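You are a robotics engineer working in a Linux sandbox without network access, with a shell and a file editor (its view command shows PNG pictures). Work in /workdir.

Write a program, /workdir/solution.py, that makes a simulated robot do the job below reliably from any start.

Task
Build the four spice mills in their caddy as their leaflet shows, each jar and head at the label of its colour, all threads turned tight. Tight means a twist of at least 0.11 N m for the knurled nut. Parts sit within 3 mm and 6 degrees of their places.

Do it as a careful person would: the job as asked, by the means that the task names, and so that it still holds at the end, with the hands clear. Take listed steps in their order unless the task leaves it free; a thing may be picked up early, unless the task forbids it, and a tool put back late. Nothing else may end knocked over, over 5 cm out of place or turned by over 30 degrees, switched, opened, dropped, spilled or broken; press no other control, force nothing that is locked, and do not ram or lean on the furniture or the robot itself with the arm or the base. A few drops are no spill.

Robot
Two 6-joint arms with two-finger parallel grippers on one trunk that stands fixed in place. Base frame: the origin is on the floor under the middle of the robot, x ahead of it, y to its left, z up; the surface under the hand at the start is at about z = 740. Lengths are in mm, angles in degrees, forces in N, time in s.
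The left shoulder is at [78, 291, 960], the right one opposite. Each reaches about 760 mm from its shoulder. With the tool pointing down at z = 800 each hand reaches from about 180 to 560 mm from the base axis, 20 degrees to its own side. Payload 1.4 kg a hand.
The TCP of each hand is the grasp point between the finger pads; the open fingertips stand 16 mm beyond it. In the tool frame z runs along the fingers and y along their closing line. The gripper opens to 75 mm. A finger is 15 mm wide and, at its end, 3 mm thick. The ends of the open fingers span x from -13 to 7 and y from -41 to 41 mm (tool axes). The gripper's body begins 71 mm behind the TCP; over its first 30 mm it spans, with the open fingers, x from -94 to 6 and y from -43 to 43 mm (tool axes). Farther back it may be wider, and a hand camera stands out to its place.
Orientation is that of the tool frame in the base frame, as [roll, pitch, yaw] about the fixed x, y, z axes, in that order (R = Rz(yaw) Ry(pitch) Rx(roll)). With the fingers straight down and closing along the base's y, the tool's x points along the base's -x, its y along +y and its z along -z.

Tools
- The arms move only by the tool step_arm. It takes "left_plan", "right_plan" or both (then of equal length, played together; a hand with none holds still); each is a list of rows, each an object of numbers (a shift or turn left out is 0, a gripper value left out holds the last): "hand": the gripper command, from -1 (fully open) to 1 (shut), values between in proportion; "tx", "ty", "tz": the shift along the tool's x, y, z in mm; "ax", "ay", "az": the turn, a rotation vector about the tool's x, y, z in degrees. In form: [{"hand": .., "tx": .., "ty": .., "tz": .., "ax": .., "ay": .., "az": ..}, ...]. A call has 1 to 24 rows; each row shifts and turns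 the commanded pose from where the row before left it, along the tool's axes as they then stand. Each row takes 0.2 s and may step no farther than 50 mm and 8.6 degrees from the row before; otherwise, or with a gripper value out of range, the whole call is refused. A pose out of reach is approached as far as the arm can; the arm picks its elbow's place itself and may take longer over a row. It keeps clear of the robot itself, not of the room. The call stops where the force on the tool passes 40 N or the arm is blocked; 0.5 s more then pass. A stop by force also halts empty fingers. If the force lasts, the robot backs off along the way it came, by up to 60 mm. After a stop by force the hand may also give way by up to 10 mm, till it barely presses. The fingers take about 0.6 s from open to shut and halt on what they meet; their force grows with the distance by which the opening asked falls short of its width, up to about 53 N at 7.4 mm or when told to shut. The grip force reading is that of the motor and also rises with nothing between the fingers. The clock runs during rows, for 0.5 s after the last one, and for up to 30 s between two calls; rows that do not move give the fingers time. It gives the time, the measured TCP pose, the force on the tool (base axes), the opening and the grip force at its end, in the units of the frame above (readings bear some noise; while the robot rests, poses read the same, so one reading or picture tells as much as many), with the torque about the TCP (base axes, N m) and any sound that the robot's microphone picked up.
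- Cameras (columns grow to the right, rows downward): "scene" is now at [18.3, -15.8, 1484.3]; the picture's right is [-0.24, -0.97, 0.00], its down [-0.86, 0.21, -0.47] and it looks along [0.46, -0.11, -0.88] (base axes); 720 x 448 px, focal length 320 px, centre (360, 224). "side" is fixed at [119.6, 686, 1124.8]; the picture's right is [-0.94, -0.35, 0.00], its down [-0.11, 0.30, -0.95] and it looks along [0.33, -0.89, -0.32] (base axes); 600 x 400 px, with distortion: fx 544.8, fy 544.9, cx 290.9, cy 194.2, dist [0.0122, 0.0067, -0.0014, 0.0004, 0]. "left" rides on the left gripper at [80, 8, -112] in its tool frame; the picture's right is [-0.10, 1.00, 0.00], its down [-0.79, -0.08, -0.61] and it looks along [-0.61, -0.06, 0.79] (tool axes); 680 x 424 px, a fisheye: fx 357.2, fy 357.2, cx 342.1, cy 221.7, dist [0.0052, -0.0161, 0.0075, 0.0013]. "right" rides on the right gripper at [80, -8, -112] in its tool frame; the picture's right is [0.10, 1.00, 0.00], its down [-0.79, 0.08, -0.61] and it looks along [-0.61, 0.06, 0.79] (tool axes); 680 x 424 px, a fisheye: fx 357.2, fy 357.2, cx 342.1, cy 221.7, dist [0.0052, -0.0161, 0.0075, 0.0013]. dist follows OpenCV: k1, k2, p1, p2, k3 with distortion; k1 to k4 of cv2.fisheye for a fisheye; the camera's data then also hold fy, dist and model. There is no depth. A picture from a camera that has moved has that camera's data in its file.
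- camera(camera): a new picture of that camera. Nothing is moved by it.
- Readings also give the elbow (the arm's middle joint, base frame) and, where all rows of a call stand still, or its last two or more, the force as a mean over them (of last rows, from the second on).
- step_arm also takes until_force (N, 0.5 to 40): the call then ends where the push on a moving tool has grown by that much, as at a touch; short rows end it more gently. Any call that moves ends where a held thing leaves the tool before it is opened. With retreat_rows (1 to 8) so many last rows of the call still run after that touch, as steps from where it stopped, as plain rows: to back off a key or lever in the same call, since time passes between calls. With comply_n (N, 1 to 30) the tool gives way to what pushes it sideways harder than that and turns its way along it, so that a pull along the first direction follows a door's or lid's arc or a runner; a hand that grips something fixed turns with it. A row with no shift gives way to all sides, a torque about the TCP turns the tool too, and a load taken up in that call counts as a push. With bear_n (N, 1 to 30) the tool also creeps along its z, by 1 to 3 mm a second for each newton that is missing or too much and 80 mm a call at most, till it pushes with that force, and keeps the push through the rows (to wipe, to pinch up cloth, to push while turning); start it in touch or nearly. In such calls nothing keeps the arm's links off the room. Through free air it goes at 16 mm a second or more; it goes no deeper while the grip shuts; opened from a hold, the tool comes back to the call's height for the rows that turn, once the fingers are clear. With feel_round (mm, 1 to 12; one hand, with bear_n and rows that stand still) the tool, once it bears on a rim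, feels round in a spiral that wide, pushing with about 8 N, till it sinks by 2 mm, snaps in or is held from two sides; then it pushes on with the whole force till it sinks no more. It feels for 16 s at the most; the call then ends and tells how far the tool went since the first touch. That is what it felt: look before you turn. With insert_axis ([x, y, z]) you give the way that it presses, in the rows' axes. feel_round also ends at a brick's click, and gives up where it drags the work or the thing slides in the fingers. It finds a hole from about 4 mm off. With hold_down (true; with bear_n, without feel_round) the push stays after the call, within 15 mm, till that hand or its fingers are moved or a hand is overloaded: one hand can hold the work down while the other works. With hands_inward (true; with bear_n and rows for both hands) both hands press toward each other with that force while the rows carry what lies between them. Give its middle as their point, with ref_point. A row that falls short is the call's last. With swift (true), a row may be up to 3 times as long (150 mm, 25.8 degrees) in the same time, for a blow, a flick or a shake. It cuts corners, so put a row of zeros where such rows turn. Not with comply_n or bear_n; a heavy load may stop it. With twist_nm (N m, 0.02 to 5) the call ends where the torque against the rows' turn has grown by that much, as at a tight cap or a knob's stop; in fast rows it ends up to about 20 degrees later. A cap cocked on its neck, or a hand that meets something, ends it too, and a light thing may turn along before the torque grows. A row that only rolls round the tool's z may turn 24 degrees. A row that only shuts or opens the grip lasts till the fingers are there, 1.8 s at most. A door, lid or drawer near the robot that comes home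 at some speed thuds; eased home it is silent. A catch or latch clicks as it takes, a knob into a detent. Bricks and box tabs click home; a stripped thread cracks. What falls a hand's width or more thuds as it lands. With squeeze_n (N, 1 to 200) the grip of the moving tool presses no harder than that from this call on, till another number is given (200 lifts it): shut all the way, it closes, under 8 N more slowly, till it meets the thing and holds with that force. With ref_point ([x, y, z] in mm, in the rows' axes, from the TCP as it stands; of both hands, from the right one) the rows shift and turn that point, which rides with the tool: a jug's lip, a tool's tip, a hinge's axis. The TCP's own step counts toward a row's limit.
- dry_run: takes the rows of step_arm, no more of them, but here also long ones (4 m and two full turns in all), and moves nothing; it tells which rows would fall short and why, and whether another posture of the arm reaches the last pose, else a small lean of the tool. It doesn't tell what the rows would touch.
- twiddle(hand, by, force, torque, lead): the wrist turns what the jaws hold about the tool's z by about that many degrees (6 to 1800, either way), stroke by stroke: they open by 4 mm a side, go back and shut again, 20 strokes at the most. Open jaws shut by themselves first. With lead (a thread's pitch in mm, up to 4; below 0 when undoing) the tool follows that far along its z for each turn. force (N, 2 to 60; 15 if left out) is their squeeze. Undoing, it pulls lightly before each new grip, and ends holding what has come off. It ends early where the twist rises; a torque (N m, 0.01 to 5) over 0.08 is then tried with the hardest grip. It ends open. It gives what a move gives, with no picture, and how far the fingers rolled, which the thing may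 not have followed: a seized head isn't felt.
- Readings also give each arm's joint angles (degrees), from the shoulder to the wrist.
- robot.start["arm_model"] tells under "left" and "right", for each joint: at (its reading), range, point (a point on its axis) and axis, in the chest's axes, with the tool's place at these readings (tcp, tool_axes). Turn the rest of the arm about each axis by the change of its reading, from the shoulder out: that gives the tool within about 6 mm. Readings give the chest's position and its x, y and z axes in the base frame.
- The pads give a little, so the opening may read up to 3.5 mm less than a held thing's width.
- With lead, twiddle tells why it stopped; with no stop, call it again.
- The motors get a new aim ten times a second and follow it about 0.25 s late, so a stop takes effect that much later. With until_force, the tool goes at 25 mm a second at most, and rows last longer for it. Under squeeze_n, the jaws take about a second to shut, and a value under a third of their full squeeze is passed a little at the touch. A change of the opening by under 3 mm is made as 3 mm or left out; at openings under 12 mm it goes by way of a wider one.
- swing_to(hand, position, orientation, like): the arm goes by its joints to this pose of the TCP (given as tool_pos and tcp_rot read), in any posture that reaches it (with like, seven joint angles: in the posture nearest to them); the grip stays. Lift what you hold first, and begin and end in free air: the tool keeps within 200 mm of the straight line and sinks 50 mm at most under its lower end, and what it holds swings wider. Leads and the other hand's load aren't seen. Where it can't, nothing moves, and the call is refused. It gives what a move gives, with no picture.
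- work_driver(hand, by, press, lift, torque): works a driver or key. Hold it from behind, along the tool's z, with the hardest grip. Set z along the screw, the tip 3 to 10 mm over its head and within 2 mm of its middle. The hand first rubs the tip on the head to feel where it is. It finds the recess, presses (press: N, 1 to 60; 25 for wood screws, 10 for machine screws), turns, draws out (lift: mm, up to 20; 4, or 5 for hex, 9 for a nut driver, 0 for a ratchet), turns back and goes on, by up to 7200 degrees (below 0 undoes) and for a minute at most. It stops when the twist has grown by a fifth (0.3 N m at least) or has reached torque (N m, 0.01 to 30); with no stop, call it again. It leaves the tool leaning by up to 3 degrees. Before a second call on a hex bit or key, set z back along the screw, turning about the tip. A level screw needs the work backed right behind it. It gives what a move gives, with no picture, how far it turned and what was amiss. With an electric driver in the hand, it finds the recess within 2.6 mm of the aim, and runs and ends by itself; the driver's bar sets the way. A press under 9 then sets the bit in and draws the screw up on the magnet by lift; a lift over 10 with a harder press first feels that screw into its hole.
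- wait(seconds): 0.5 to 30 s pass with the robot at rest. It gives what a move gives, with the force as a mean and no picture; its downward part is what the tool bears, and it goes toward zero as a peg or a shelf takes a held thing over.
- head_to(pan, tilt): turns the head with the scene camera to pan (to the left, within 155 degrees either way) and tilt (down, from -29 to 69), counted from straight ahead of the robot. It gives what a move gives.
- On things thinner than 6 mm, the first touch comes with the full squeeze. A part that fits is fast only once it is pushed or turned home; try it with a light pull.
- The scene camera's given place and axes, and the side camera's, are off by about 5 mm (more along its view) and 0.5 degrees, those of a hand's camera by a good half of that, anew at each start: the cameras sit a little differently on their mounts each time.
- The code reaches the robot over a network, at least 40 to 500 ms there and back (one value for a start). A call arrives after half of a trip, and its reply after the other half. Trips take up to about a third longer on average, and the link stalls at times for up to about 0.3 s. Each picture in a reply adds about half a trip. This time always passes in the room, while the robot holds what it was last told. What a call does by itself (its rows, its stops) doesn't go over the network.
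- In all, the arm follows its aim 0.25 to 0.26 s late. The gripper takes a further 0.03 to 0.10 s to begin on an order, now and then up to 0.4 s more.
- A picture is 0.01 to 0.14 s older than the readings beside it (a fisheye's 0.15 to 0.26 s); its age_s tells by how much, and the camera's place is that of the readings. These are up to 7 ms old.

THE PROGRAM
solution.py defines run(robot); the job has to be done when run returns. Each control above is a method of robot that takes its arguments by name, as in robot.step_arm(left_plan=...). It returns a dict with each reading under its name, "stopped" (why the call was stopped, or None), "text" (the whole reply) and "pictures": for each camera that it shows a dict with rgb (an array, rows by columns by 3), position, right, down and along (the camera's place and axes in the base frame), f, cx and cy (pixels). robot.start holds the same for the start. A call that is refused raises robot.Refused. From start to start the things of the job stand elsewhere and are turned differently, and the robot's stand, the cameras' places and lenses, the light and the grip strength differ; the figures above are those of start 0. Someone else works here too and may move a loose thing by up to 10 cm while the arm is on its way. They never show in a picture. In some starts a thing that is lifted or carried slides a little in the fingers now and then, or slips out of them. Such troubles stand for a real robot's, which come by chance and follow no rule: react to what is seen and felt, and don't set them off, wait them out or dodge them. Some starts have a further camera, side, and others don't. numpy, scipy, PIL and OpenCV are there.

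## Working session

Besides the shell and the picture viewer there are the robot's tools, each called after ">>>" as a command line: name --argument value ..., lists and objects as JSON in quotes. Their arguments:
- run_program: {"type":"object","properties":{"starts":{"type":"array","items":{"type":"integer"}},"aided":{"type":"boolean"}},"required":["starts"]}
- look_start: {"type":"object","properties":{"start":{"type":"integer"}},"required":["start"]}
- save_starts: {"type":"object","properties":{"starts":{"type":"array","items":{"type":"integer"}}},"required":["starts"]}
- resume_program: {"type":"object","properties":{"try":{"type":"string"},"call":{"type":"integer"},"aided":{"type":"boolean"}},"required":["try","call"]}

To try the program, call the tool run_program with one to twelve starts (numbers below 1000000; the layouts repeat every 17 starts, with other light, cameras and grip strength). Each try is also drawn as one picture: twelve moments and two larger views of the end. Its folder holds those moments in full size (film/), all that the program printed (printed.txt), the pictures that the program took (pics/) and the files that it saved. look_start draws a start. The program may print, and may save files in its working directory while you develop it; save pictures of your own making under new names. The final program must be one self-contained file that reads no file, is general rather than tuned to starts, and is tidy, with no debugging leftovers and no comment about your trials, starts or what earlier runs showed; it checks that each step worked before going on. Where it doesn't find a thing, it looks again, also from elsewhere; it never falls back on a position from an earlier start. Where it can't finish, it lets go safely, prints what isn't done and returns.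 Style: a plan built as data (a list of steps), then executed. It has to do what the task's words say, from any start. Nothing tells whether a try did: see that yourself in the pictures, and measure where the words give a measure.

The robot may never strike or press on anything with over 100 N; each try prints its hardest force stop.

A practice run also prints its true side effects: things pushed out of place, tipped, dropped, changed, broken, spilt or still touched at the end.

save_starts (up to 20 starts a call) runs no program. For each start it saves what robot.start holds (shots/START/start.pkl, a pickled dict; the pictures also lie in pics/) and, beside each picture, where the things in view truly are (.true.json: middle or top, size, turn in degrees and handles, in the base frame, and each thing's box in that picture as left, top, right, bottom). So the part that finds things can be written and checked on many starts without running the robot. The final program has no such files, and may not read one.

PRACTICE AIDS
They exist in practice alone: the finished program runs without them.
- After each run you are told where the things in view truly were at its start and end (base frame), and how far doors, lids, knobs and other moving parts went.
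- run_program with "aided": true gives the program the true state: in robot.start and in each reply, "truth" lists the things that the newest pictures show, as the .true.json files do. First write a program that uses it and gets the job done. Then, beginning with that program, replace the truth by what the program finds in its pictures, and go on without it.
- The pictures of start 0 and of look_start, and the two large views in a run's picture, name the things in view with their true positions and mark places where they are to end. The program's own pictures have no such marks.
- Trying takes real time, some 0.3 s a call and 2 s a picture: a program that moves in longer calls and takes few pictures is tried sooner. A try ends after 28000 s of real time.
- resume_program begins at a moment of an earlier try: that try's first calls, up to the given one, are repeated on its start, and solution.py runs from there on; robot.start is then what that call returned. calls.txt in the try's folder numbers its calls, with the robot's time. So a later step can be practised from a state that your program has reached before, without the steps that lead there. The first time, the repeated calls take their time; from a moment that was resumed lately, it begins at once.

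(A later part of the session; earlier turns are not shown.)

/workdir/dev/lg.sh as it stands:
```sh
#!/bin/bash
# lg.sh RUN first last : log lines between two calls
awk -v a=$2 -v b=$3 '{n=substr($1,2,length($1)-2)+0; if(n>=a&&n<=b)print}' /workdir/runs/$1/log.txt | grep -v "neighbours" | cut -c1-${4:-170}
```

View /workdir/runs/022_start26/film.png

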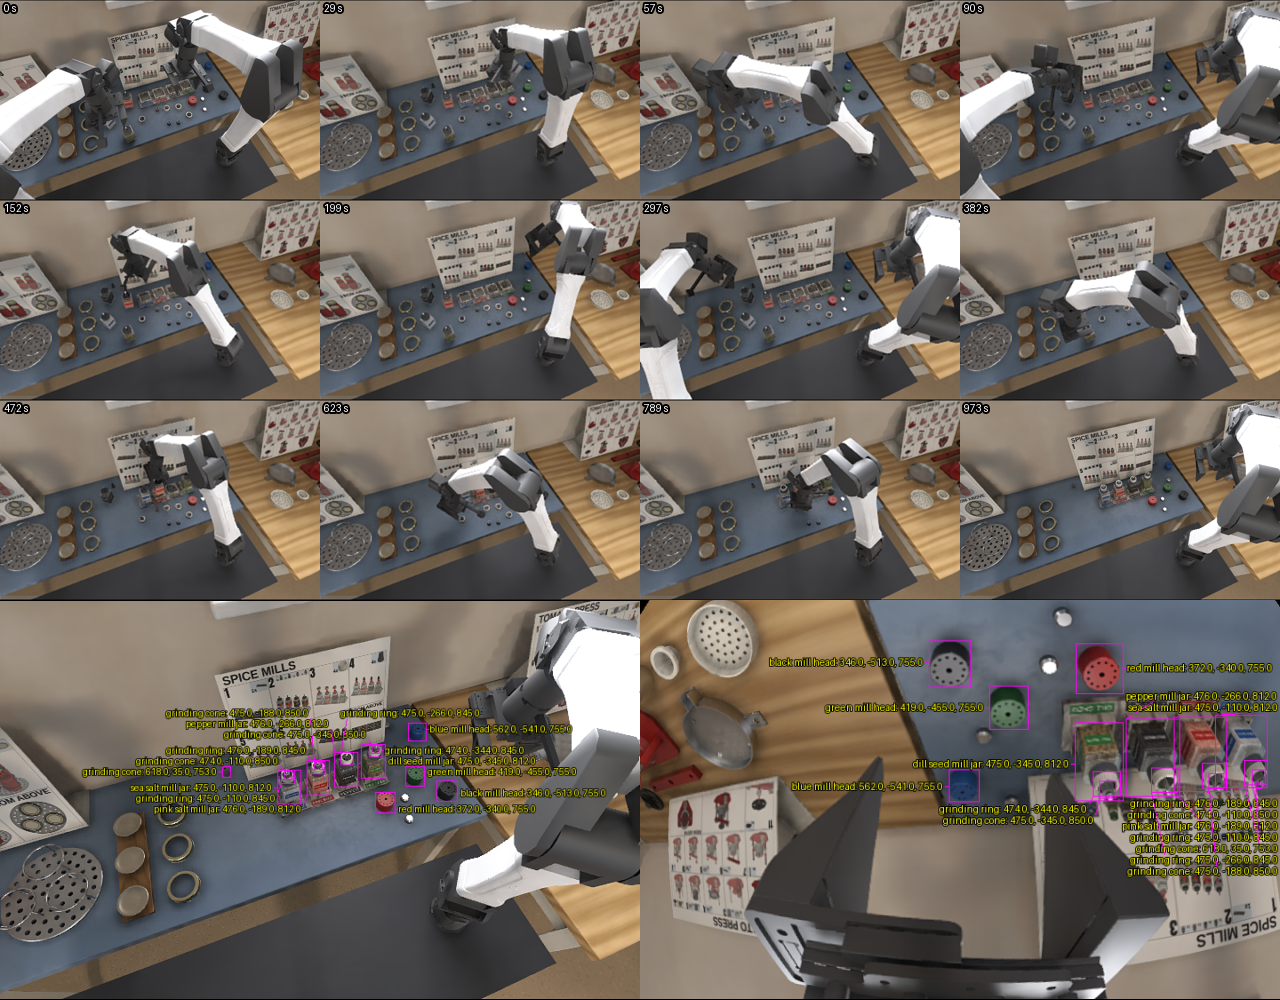

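```bash
cd /workdir; ls runs/022_start26/film | tr '\n' ' '; python - <<'E'
import cv2,glob,numpy as np
F=sorted(glob.glob('/workdir/runs/022_start26/film/*'))[:12]
I=[cv2.imread(f) for f in F]; print(I[0].shape)
h,w=I[0].shape[:2]
I=[cv2.resize(i[int(h*.1):int(h*.9),:int(w*.45)],(320,355)) for i in I[:8]]
cv2.imwrite('/workdir/v/a.png',np.vstack([np.hstack(I[:4]),np.hstack(I[4:])]))
E
grep -n "cone \[" runs/022_start26/log.txt | head -4 | cut -c1-260; dev/lg.sh 022_start26 390 426 140 | grep -v "load\|lower" | head
```

```text
00_0s.png 01_29s.png 02_57s.png 03_90s.png 04_152s.png 05_199s.png 06_297s.png 07_382s.png 08_472s.png 09_623s.png 10_789s.png 11_973s.png (400, 640, 3)
6:[54] cone [([386.0, -151.0, 740.0], 1.45, 10), ([294.0, -180.0, 741.0], 1.35, 7), ([282.0, -225.0, 742.0], 1.25, 7), ([614.0, 31.0, 738.0], 0.7, 4), ([658.0, 325.0, 738.0], 0.52, 1), ([362.0, -401.0, 735.0], 0.51, 4)]
12:[82] cone [([294.0, -180.0, 740.0], 1.38, 8), ([386.0, -151.0, 740.0], 1.35, 11), ([282.0, -225.0, 740.0], 1.26, 7), ([613.0, 30.0, 740.0], 0.74, 8), ([640.0, 335.0, 740.0], 0.47, 1), ([639.0, 303.0, 740.0], 0.42, 2)]
17:[88] cone [([294.0, -180.0, 740.0], 1.38, 8), ([386.0, -151.0, 740.0], 1.35, 11), ([282.0, -225.0, 740.0], 1.26, 7), ([613.0, 31.0, 740.0], 0.66, 9), ([738.0, 341.0, 740.0], 0.39, 1), ([658.0, 325.0, 740.0], 0.34, 2)]
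22:[92] cone [([294.0, -180.0, 740.0], 1.38, 8), ([386.0, -151.0, 740.0], 1.35, 11), ([282.0, -225.0, 740.0], 1.26, 7), ([613.0, 31.0, 740.0], 0.66, 9), ([454.0, 296.0, 740.0], 0.32, 4), ([415.0, 357.0, 740.0], 0.32, 1)]
[393] seated [1.28 0.84 5.27] F[3.9 0.1 0.8] Mz0.01 w13.7 g23.9 
[396] spot blue jar [ 0.09 -0.22 -0.  ] -0.1 1.33
[396] seating cone [ 0.13  0.03 -1.02] height -1.02 slant 8.8 score 0.48
[396] TROUBLE the cone is not where it was
[400] spot blue jar [-0.4   0.19  0.  ] -0.3 1.39
[400] seating cone [0.01 0.01 2.45] height 2.45 slant 0.5 score 0.63
[402] spot blue jar [ 0.32  0.64 -0.  ] 0.2 1.35
[402] seating cone [ 0.03  0.07 -1.27] height -1.27 slant 1.3 score 0.95
[402] examined cone [True, True]
[403] STEP 15 ('mount', 'cone', 3) robot time 917.7 real 933
```

View /workdir/v/a.png

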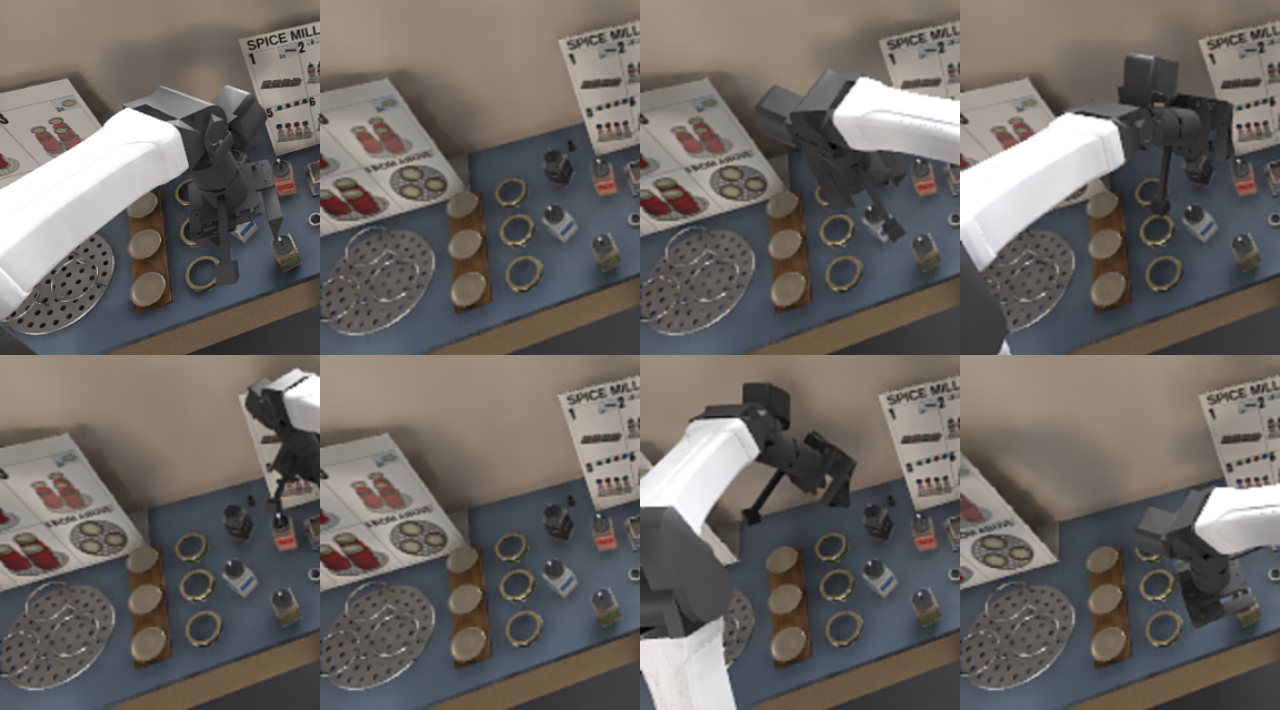

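```bash
cd /workdir && wc -l src/*.py dev/*.py
```

```text
   127 src/10_geom.py
   248 src/20_arm.py
    87 src/30_calib.py
   100 src/40_shapes.py
   248 src/45_find.py
    80 src/50_room.py
   143 src/55_plan.py
   181 src/60_job.py
   315 src/70_skills.py
   244 src/80_steps.py
    14 dev/an1.py
    14 dev/an3.py
     9 dev/b1.py
    93 dev/ba0.py
    56 dev/base0.py
     5 dev/c1.py
    25 dev/c2.py
    13 dev/c3.py
    10 dev/cal1.py
    57 dev/cal2.py
    16 dev/cal3.py
    10 dev/cal4.py
    18 dev/cal5.py
    36 dev/cam.py
    22 dev/d1.py
    27 dev/d2.py
    19 dev/d3.py
    56 dev/d4.py
    16 dev/d5.py
    20 dev/e1.py
    46 dev/e10.py
    32 dev/e11.py
    32 dev/e12.py
    21 dev/e13.py
    19 dev/e14.py
    34 dev/e15.py
    25 dev/e16.py
    35 dev/e2.py
    36 dev/e3.py
    25 dev/e4.py
    30 dev/e5.py
    59 dev/e6.py
     7 dev/e7.py
    34 dev/e8.py
    43 dev/e9.py
    10 dev/f1.py
    23 dev/f2.py
    45 dev/fit0.py
    13 dev/fr1.py
    10 dev/fr2.py
    22 dev/g1.py
    12 dev/g2.py
    18 dev/h1.py
     9 dev/h2.py
    58 dev/head.py
    14 dev/j1.py
    22 dev/j2.py
    28 dev/j3.py
    20 dev/j4.py
     9 dev/j5.py
    51 dev/kin.py
    19 dev/kin0.py
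    19 dev/l1.py
    18 dev/l2.py
    16 dev/l3.py
     9 dev/lf.py
    49 dev/lib.py
    12 dev/m1.py
    18 dev/main.py
    15 dev/o1.py
     8 dev/o2.py
    28 dev/p1.py
    16 dev/p2.py
    12 dev/plot.py
    18 dev/s1.py
     6 dev/sn.py
    11 dev/st1.py
    13 dev/t1.py
     5 dev/t2.py
    18 dev/t3.py
    16 dev/t4.py
    17 dev/t5.py
  3494 total
```

```bash
cd /workdir && cat src/10_geom.py src/20_arm.py
```

```text
import itertools
from collections import namedtuple

import cv2
import numpy as np
from scipy import ndimage, sparse
from scipy.optimize import linear_sum_assignment
from scipy.spatial.transform import Rotation

DEG = np.pi / 180
UP = np.array([0.0, 0.0, 1.0])


# ---------------------------------------------------------------- geometry

def turn(vector):
    """Rotation matrices of rotation vectors (radians)."""
    vector = np.array(vector, float)
    return Rotation.from_rotvec(vector.reshape(-1, 3)).as_matrix().reshape(vector.shape + (3,))


def turn_of(matrix):
    return Rotation.from_matrix(matrix).as_rotvec()


def wrap(angle, period=2 * np.pi):
    return (angle + period / 2) % period - period / 2


def unit(v):
    return v / (np.linalg.norm(v, axis=-1, keepdims=True) + 1e-12)


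def about_z(angle):
    return turn(np.multiply.outer(angle, UP))


def lattice(*axes):
    return np.stack(np.meshgrid(*axes, indexing="ij"), -1).reshape(-1, len(axes))


def span(half, step):
    return np.arange(-int(half / step), int(half / step) + 1) * step


def attitude(yaw, lean=0.0):
    """Tool axes for fingers that point down, lean toward the heading `yaw` and close level."""
    yaw, lean = np.broadcast_arrays(yaw, lean)
    angles = np.stack([yaw, np.pi - lean], -1)
    return Rotation.from_euler("ZY", angles).as_matrix()


class Chain:
    """Kinematics of one arm, from the robot's own arm model."""

    SQUARE = np.radians([0, 0, 90, 90, 90, 0])

    def __init__(self, start, side):
        model = start["arm_model"][side]
        self.joints = [i for i, axis in enumerate(model["axis"]) if any(axis)]
        self.limits = np.radians(np.array(model["range"])[self.joints])
        self.zero = np.radians(np.array(model["at"])[self.joints])
        chest = np.array(start["chest position"], float)
        self.points = np.array(model["point"])[self.joints] + chest
        self.axes = unit(np.array(model["axis"])[self.joints])
        self.tcp = np.array(model["tcp"]) + chest
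        self.tilt, self.shift = np.eye(3), np.zeros(3)
        self.tool = Rotation.from_matrix(np.array(model["tool_axes"]).T).as_matrix()
        tcp, tool, points, axes = self.frames(self.SQUARE)
        self.tcp, self.tool, self.points, self.axes = tcp, tool.round(), points, axes.round()
        self.zero = self.SQUARE
        self.points[:, 1] = self.tcp[1] = points[0, 1]
        self.signs = self.axes.sum(1)
        wrist = np.array([points[5, 0], points[0, 1], points[4, 2]])
        self.wrist = self.tool.T @ (wrist - self.tcp)
        self.drop = points[3, 2] - wrist[2]

    def frames(self, q):
        """TCP, tool axes, joint points and joint axes at joint angles q."""
        steps = turn(self.axes * (q - self.zero)[:, None])
        rot, shift, points, axes = self.tilt, self.shift, [], []
        for point, axis, step in zip(self.points, self.axes, steps):
            points.append(rot @ point + shift)
            axes.append(rot @ axis)
            shift = shift + rot @ (point - step @ point)
            rot = rot @ step
        return rot @ self.tcp + shift, rot @ self.tool, np.array(points), np.array(axes)

    def pose(self, q):
        return self.frames(q)[:2]

    def jacobian(self, q):
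        tcp, _, points, axes = self.frames(q)
        return np.vstack([np.cross(axes, tcp - points).T, axes.T])

    def solve(self, tcp, rot):
        """Joint angles for one pose or many; not a number where out of reach."""
        base, shoulder, elbow, pitch = self.points[:4]
        tcp, rot = (tcp - self.shift) @ self.tilt, self.tilt.T @ rot
        wrist = tcp + rot @ self.wrist - base
        heading = np.arctan2(wrist[..., 1], wrist[..., 0])
        local = turn(-heading[..., None] * UP) @ rot @ self.tool.T
        bend = np.arctan2(local[..., 0, 2], local[..., 2, 2])
        sway = -np.arcsin(np.clip(local[..., 1, 2], -1, 1))
        roll = np.arctan2(local[..., 1, 0], local[..., 1, 1])
        out = np.hypot(wrist[..., 0], wrist[..., 1]) + self.drop * np.sin(bend) - (shoulder - base)[0]
        up = wrist[..., 2] + self.drop * np.cos(bend) - (shoulder - base)[2]
        upper, fore = np.linalg.norm(elbow - shoulder), np.linalg.norm(pitch - elbow)
        kink = np.arctan2((pitch - elbow)[0], (pitch - elbow)[2])
        with np.errstate(invalid="ignore"):
            fold = np.arccos((out ** 2 + up ** 2 - upper ** 2 - fore ** 2) / (2 * upper * fore))
        lift = np.arctan2(out, up) - np.arctan2(fore * np.sin(fold), upper + fore * np.cos(fold))
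        angles = [heading, lift, fold - kink, wrap(bend - lift - fold + kink), sway, roll]
        return self.SQUARE + np.stack(angles, -1) * self.signs

    def weight(self, q, load=0.0):
        """Torque (N m) that gravity puts on each joint, with `load` kg in the hand."""
        tcp, rot, points, axes = self.frames(q)
        wrist = tcp + rot @ self.wrist
        lumps = [((points[1] + points[2]) / 2, 1.4, 2), ((points[2] + points[3]) / 2, 1.0, 3),
                 ((points[3] + wrist) / 2, 0.45, 4), (wrist + 20 * rot[:, 2], 0.4, 5),
                 (wrist + rot @ [15, 0, 75], 0.7, 6), (tcp, load, 6)]
        lever = np.cross(axes, UP)
        torque = np.zeros(6)
        for place, mass, carried_by in lumps:
            torque[:carried_by] += 9.81e-3 * mass * ((place - points) * lever).sum(1)[:carried_by]
        return torque


# ---------------------------------------------------------------- cameras

def hand_pieces(width):
    """Corners (tool frame) of the convex pieces of the gripper that its camera sees."""
    finger = np.array([(4.5, 0, 16.5), (4.5, 3, 16.5), (-9, 0, 16.5), (-9, 3, 16.5), (-36, 0, -23), (4.5, 11, -12)])
    root = np.array([(4.5, 0, -12), (4.5, 11, -12), (-36, 0, -23), (4.5, 25, -50), (4.5, 28, -66), (4.5, 0, -66), (-75, 0, -56)])
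    body = np.array([(x, y, z) for x in (-90, 5) for y in (-62, 62) for z in (-63, -110)], float)
    return [(piece + [0, width / 2, 0]) * [1, side, 1] for piece in (finger, root) for side in (1, -1)] + [body]


class View:
    """A picture with its lens and the camera's place."""

    def __init__(self, picture, place=None, axes=None):
        self.rgb = picture["rgb"]
        self.focal = np.array([picture["f"], picture.get("fy", picture["f"])])
        self.centre = np.array([picture["cx"], picture["cy"]])
        self.fisheye = picture["dist"] if picture.get("model") == "fisheye" else None
        given = np.array([picture["right"], picture["down"], picture["along"]]).T
        self.place = np.array(picture["position"]) if place is None else place
        self.axes = Rotation.from_matrix(given).as_matrix() if axes is None else axes

    def bent(self, angle):
        k, square = self.fisheye, angle * angle
        return 1 + square * (k[0] + square * (k[1] + square * (k[2] + square * k[3])))

    def pixels(self, local):
        """Pixels of points given in the camera's axes."""
        if self.fisheye is None:
            return local[..., :2] / np.maximum(local[..., 2:], 1e-6) * self.focal + self.centre
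        radius = np.hypot(local[..., 0], local[..., 1]) + 1e-9
        angle = np.arctan2(radius, local[..., 2])
        return local[..., :2] * (angle * self.bent(angle) / radius)[..., None] * self.focal + self.centre

    def project(self, points):
        return self.pixels((np.asarray(points) - self.place) @ self.axes)

    def bearings(self, pixels):
        """Unit rays, in the camera's axes, through pixels."""
        flat = (np.asarray(pixels, float) - self.centre) / self.focal
        radius = np.linalg.norm(flat, axis=-1, keepdims=True) + 1e-12
        angle = np.arctan(radius) if self.fisheye is None else radius
        for _ in range(0 if self.fisheye is None else 5):
            angle = radius / self.bent(angle)
        return np.concatenate([flat * np.sin(angle) / radius, np.cos(angle)], -1)

    def edges(self):
        if not hasattr(self, "field"):
            self.field = edge_field(self.rgb)
        return self.field

    def clear(self):
        """Mask of the picture's part that the hand does not cover."""
        if not hasattr(self, "mask"):
            self.mask = np.zeros(self.rgb.shape[:2], np.uint8)
            self.mask[3:-3, 3:-3] = 255
            for piece in hand_pieces(self.width):
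                corners = piece[:, None] + np.linspace(0, 1, 6)[:, None, None, None] * (piece - piece[:, None])
                pixels = self.project(self.tcp + corners.reshape(-1, 3) @ self.tool.T)
                cv2.fillPoly(self.mask, [cv2.convexHull(pixels.round().astype(np.int32))], 0)
            self.mask = cv2.erode(self.mask, np.ones((7, 7), np.uint8))
        return self.mask

    def shows(self, pixels):
        return sample(self.clear(), pixels.reshape(-1, 1, 2) if pixels.ndim < 3 else pixels).reshape(pixels.shape[:-1]) > 127

    def on_level(self, pixels, height):
        rays = self.bearings(pixels) @ self.axes.T
        return self.place + rays * (height - self.place[2]) / rays[..., 2:]


# ---------------------------------------------------------------- arms

STRAIGHT = 13.8 * DEG


class Trouble(Exception):
    """A step went otherwise than planned."""


class Arm:
    """One arm, steered by where its hand truly is: offsets, sag, play and friction are allowed for."""

    STICK = np.radians([0.47, 1.4, 1.05, 1.22, 0.87, 0.73])
    DROOP = np.radians([0.0, -0.22, -0.2, 0.0, 0.0, 0.0])
    SAG = np.radians([0.0, 0.04, 0.07, 0.35, 0.52, 0.35])
    PLAY = np.radians([0.18, 0.1, 0.06, 0.08, 0.16, 0.1])
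    PLAY_WIDTH = np.radians([0.1, 0.4, 0.4, 0.5, 0.4, 0.3])

    def __init__(self, robot, side):
        self.robot, self.side = robot, side
        self.motors = Chain(robot.start, side)
        self.chain = Chain(robot.start, side)
        self.offsets = np.zeros(6)
        self.ahead, self.behind = self.DROOP + self.STICK, self.DROOP - self.STICK
        self.read(robot.start)
        self.command = self.q.copy()
        self.aim = self.reading
        outward = 1 if side == "left" else -1
        self.aside = np.array([260.0, 470 * outward, 1010]), attitude(0.3 * outward, 15 * DEG)
        camera = View(robot.start["pictures"][side])
        tcp, rot = self.reading
        self.mount = rot.T @ (camera.place - tcp), rot.T @ camera.axes

    def read(self, reply):
        self.reply = reply
        rot = Rotation.from_euler("xyz", reply[self.side + "_tcp_rot"], degrees=True).as_matrix()
        self.reading = np.array(reply[self.side + "_tool_pos"], float), rot
        self.q = self.motors.solve(*self.reading)
        self.width = reply[self.side + "_grip_width"]

    def yielding(self, q, lag):
        """How far the links stand from the motors' readings, apart from the fixed offsets."""
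        return self.SAG * self.chain.weight(q) - self.PLAY * np.tanh(lag / self.PLAY_WIDTH)

    def links(self):
        return self.q + self.offsets + self.yielding(self.q, self.command - self.q)

    def pose(self):
        return self.chain.pose(self.links())

    def look(self):
        tcp, rot = self.pose()
        picture = self.robot.camera(camera=self.side)["pictures"][self.side]
        view = View(picture, tcp + rot @ self.mount[0], rot @ self.mount[1])
        view.side, view.width, view.joints = self.side, self.width, self.links() - self.offsets
        view.tcp, view.tool = tcp, rot
        view.raw = self.q, self.command - self.q  #DEV
        return view

    def send(self, commands, hand=None, **options):
        """Play joint commands as rows of the tool, rounded as the robot rounds them."""
        rows, last = [], self.command
        for command in commands:
            (here, now), (there, then) = self.motors.pose(last), self.motors.pose(command)
            parts = int(max(np.linalg.norm(there - here) / 42, np.linalg.norm(turn_of(now.T @ then)) / DEG / 7.5)) + 1
            for share in np.arange(1, parts + 1) / parts:
                tcp, rot = self.motors.pose(last + (command - last) * share)
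                place, axes = self.aim
                shift, swing = (axes.T @ (tcp - place)).round(1), (turn_of(axes.T @ rot) / DEG).round(2)
                rows.append(dict(zip(("tx", "ty", "tz", "ax", "ay", "az"), [*shift.tolist(), *swing.tolist()])))
                self.aim = place + axes @ shift, axes @ turn(swing * DEG)
            last = command
        if hand is not None:
            rows[0]["hand"] = float(hand)
        self.command = last
        for first in range(0, len(rows), 24):
            self.read(self.robot.step_arm(**{self.side + "_plan": rows[first:first + 24]}, **options))
            why = self.reply["stopped"] or next((key for key in self.reply if "out of reach" in key), None)
            if why:
                note('STOP', self.reply['text'])  #DEV
                self.hold_still()
                raise Trouble(f"the {self.side} arm was stopped: {why}")

    def hold_still(self):
        """Make the pose that the motors read the commanded one."""
        self.command, self.aim = self.q.copy(), self.reading
        angles = Rotation.from_matrix(self.aim[1]).as_euler("xyz", degrees=True)
        try:
            self.read(self.robot.swing_to(hand=self.side, position=self.aim[0].tolist(), orientation=angles.tolist(),
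                                          like=self.reply[self.side + "_joint angles"]))
        except self.robot.Refused:
            pass

    def follow(self, path, hand=None, free=True, **options):
        """Draw the links along a path of true joint angles; in free air, learn how far each joint trails."""
        commands, last, lag, way = [], self.links(), self.command - self.q, np.zeros(6)
        for goal in path:
            moving = np.abs(goal - last) > 0.03 * DEG
            way = np.where(moving, np.sign(goal - last), way)
            lag = np.where(moving, np.where(way > 0, self.ahead, self.behind), lag)
            last = np.where(moving, goal, last)
            commands.append(last - self.offsets - self.yielding(last, lag) + lag)
        before = self.q, self.command  #DEV
        self.send(commands, hand, **options)
        DEV.setdefault('trace', []).append((self.side, DEV['calls'], *before, self.q, self.command, np.array(commands), way, lag, free, self.width))  #DEV
        if free:
            change = np.clip(self.command - self.q - lag, -0.6 * DEG, 0.6 * DEG) * np.abs(way)
            self.ahead = np.clip(self.ahead + change * np.where(way > 0, 0.5, 0.2), 0.2 * self.STICK, 2.2 * self.STICK)
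            self.behind = np.clip(self.behind + change * np.where(way < 0, 0.5, 0.2), -2.2 * self.STICK, -0.2 * self.STICK)

    def sweep(self, *goals, hand=None):
        """Go through true joint angles, all joints together, and ease into the last."""
        path = [self.links()]
        for goal in goals:
            count = int(np.abs(goal - path[-1]).max() / DEG / 5) + 1
            path += list(np.linspace(path[-1], goal, count + 1)[1:])
        before, end = path[-2:]
        self.follow(path[1:-1] + [end + (before - end) * share for share in (0.4, 0.12, 0, 0)], hand, free=False)

    def ranges(self):
        """The least and the greatest true joint angles that can be commanded with the elbow well bent."""
        low, high = self.chain.limits.T + self.offsets + np.array([[3], [-3]]) * DEG
        low[2] = STRAIGHT + self.offsets[2] + 12 * DEG
        return low, high

    def reaches(self, q, margin=3.0):
        low, high = self.ranges()
        return ((q > low + margin * DEG) & (q < high - margin * DEG)).all(-1)

    def joints_for(self, tcp, rot):
        q = self.chain.solve(tcp, rot)
        if not self.reaches(q, 0.0).all():
            raise Trouble(f"a pose lies out of the {self.side} arm's reach")
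        return q

    def glide(self, tcp, rot, pace=8.0, free=True):
        """Go straight to a true pose, `pace` mm a row, and ease into it."""
        here, now = self.pose()
        swing = turn_of(rot @ now.T)
        count = int(max(np.linalg.norm(tcp - here), np.linalg.norm(swing) * 150) / pace) + 1
        shares = np.r_[np.arange(1, count), count - 0.3, count, count][:, None] / count
        self.follow(self.joints_for(here + shares * (tcp - here), turn(shares * swing) @ now), free=free)

    def miss(self, place, rot, point):
        """How far a point of the tool is from a place (mm), and the tool from some axes (degrees)."""
        here, now = self.pose()
        return np.r_[place - here - now @ point, turn_of(rot @ now.T) / DEG]

    def steer(self, place, rot, point, free=True, pace=1.2):
        """One short move of a point of the tool to a place, by only those joints that are worth their jitter."""
        q, scale = self.links(), 1 / np.array([0.5, 0.5, 1.0, 1.2, 1.2, 2.0])
        error = self.miss(place, rot, point)
        slopes = self.chain.jacobian(q)
        slopes[:3] += np.cross(slopes[3:].T, self.pose()[1] @ point).T
        slopes[3:] /= DEG
        slopes, wanted, choices = slopes * scale[:, None], error * scale, []
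        for used in lattice(*[(0, 1)] * 6)[1:]:
            step = np.linalg.lstsq(slopes * used, wanted, rcond=None)[0]
            jitter = used * np.where(step * (self.command - self.q) > 0, 0.08, 0.17) * DEG
            choices.append((((wanted - slopes @ step) ** 2).sum() + ((slopes * jitter) ** 2).sum(), step))
        step = min(choices, key=lambda choice: choice[0])[1]
        count = int(np.linalg.norm(error[:3]) / pace) + 2
        self.follow(q + step * np.minimum(np.arange(1, count + 2) / count, 1)[:, None], free=free)

    def settle(self, place, rot, point, within=(0.7, 0.7, 1.2, 1.5, 1.5, 2.5), tries=4):
        for _ in range(tries):
            if (np.abs(self.miss(place, rot, point)) < within).all():
                break
            self.steer(place, rot, point)

    def open(self, width):
        self.send([self.command] * 2, hand=np.clip(1 - width / 37.5, -1, 1))

    def shut(self, force):
        self.send([self.command] * 2, hand=1, squeeze_n=force)
```

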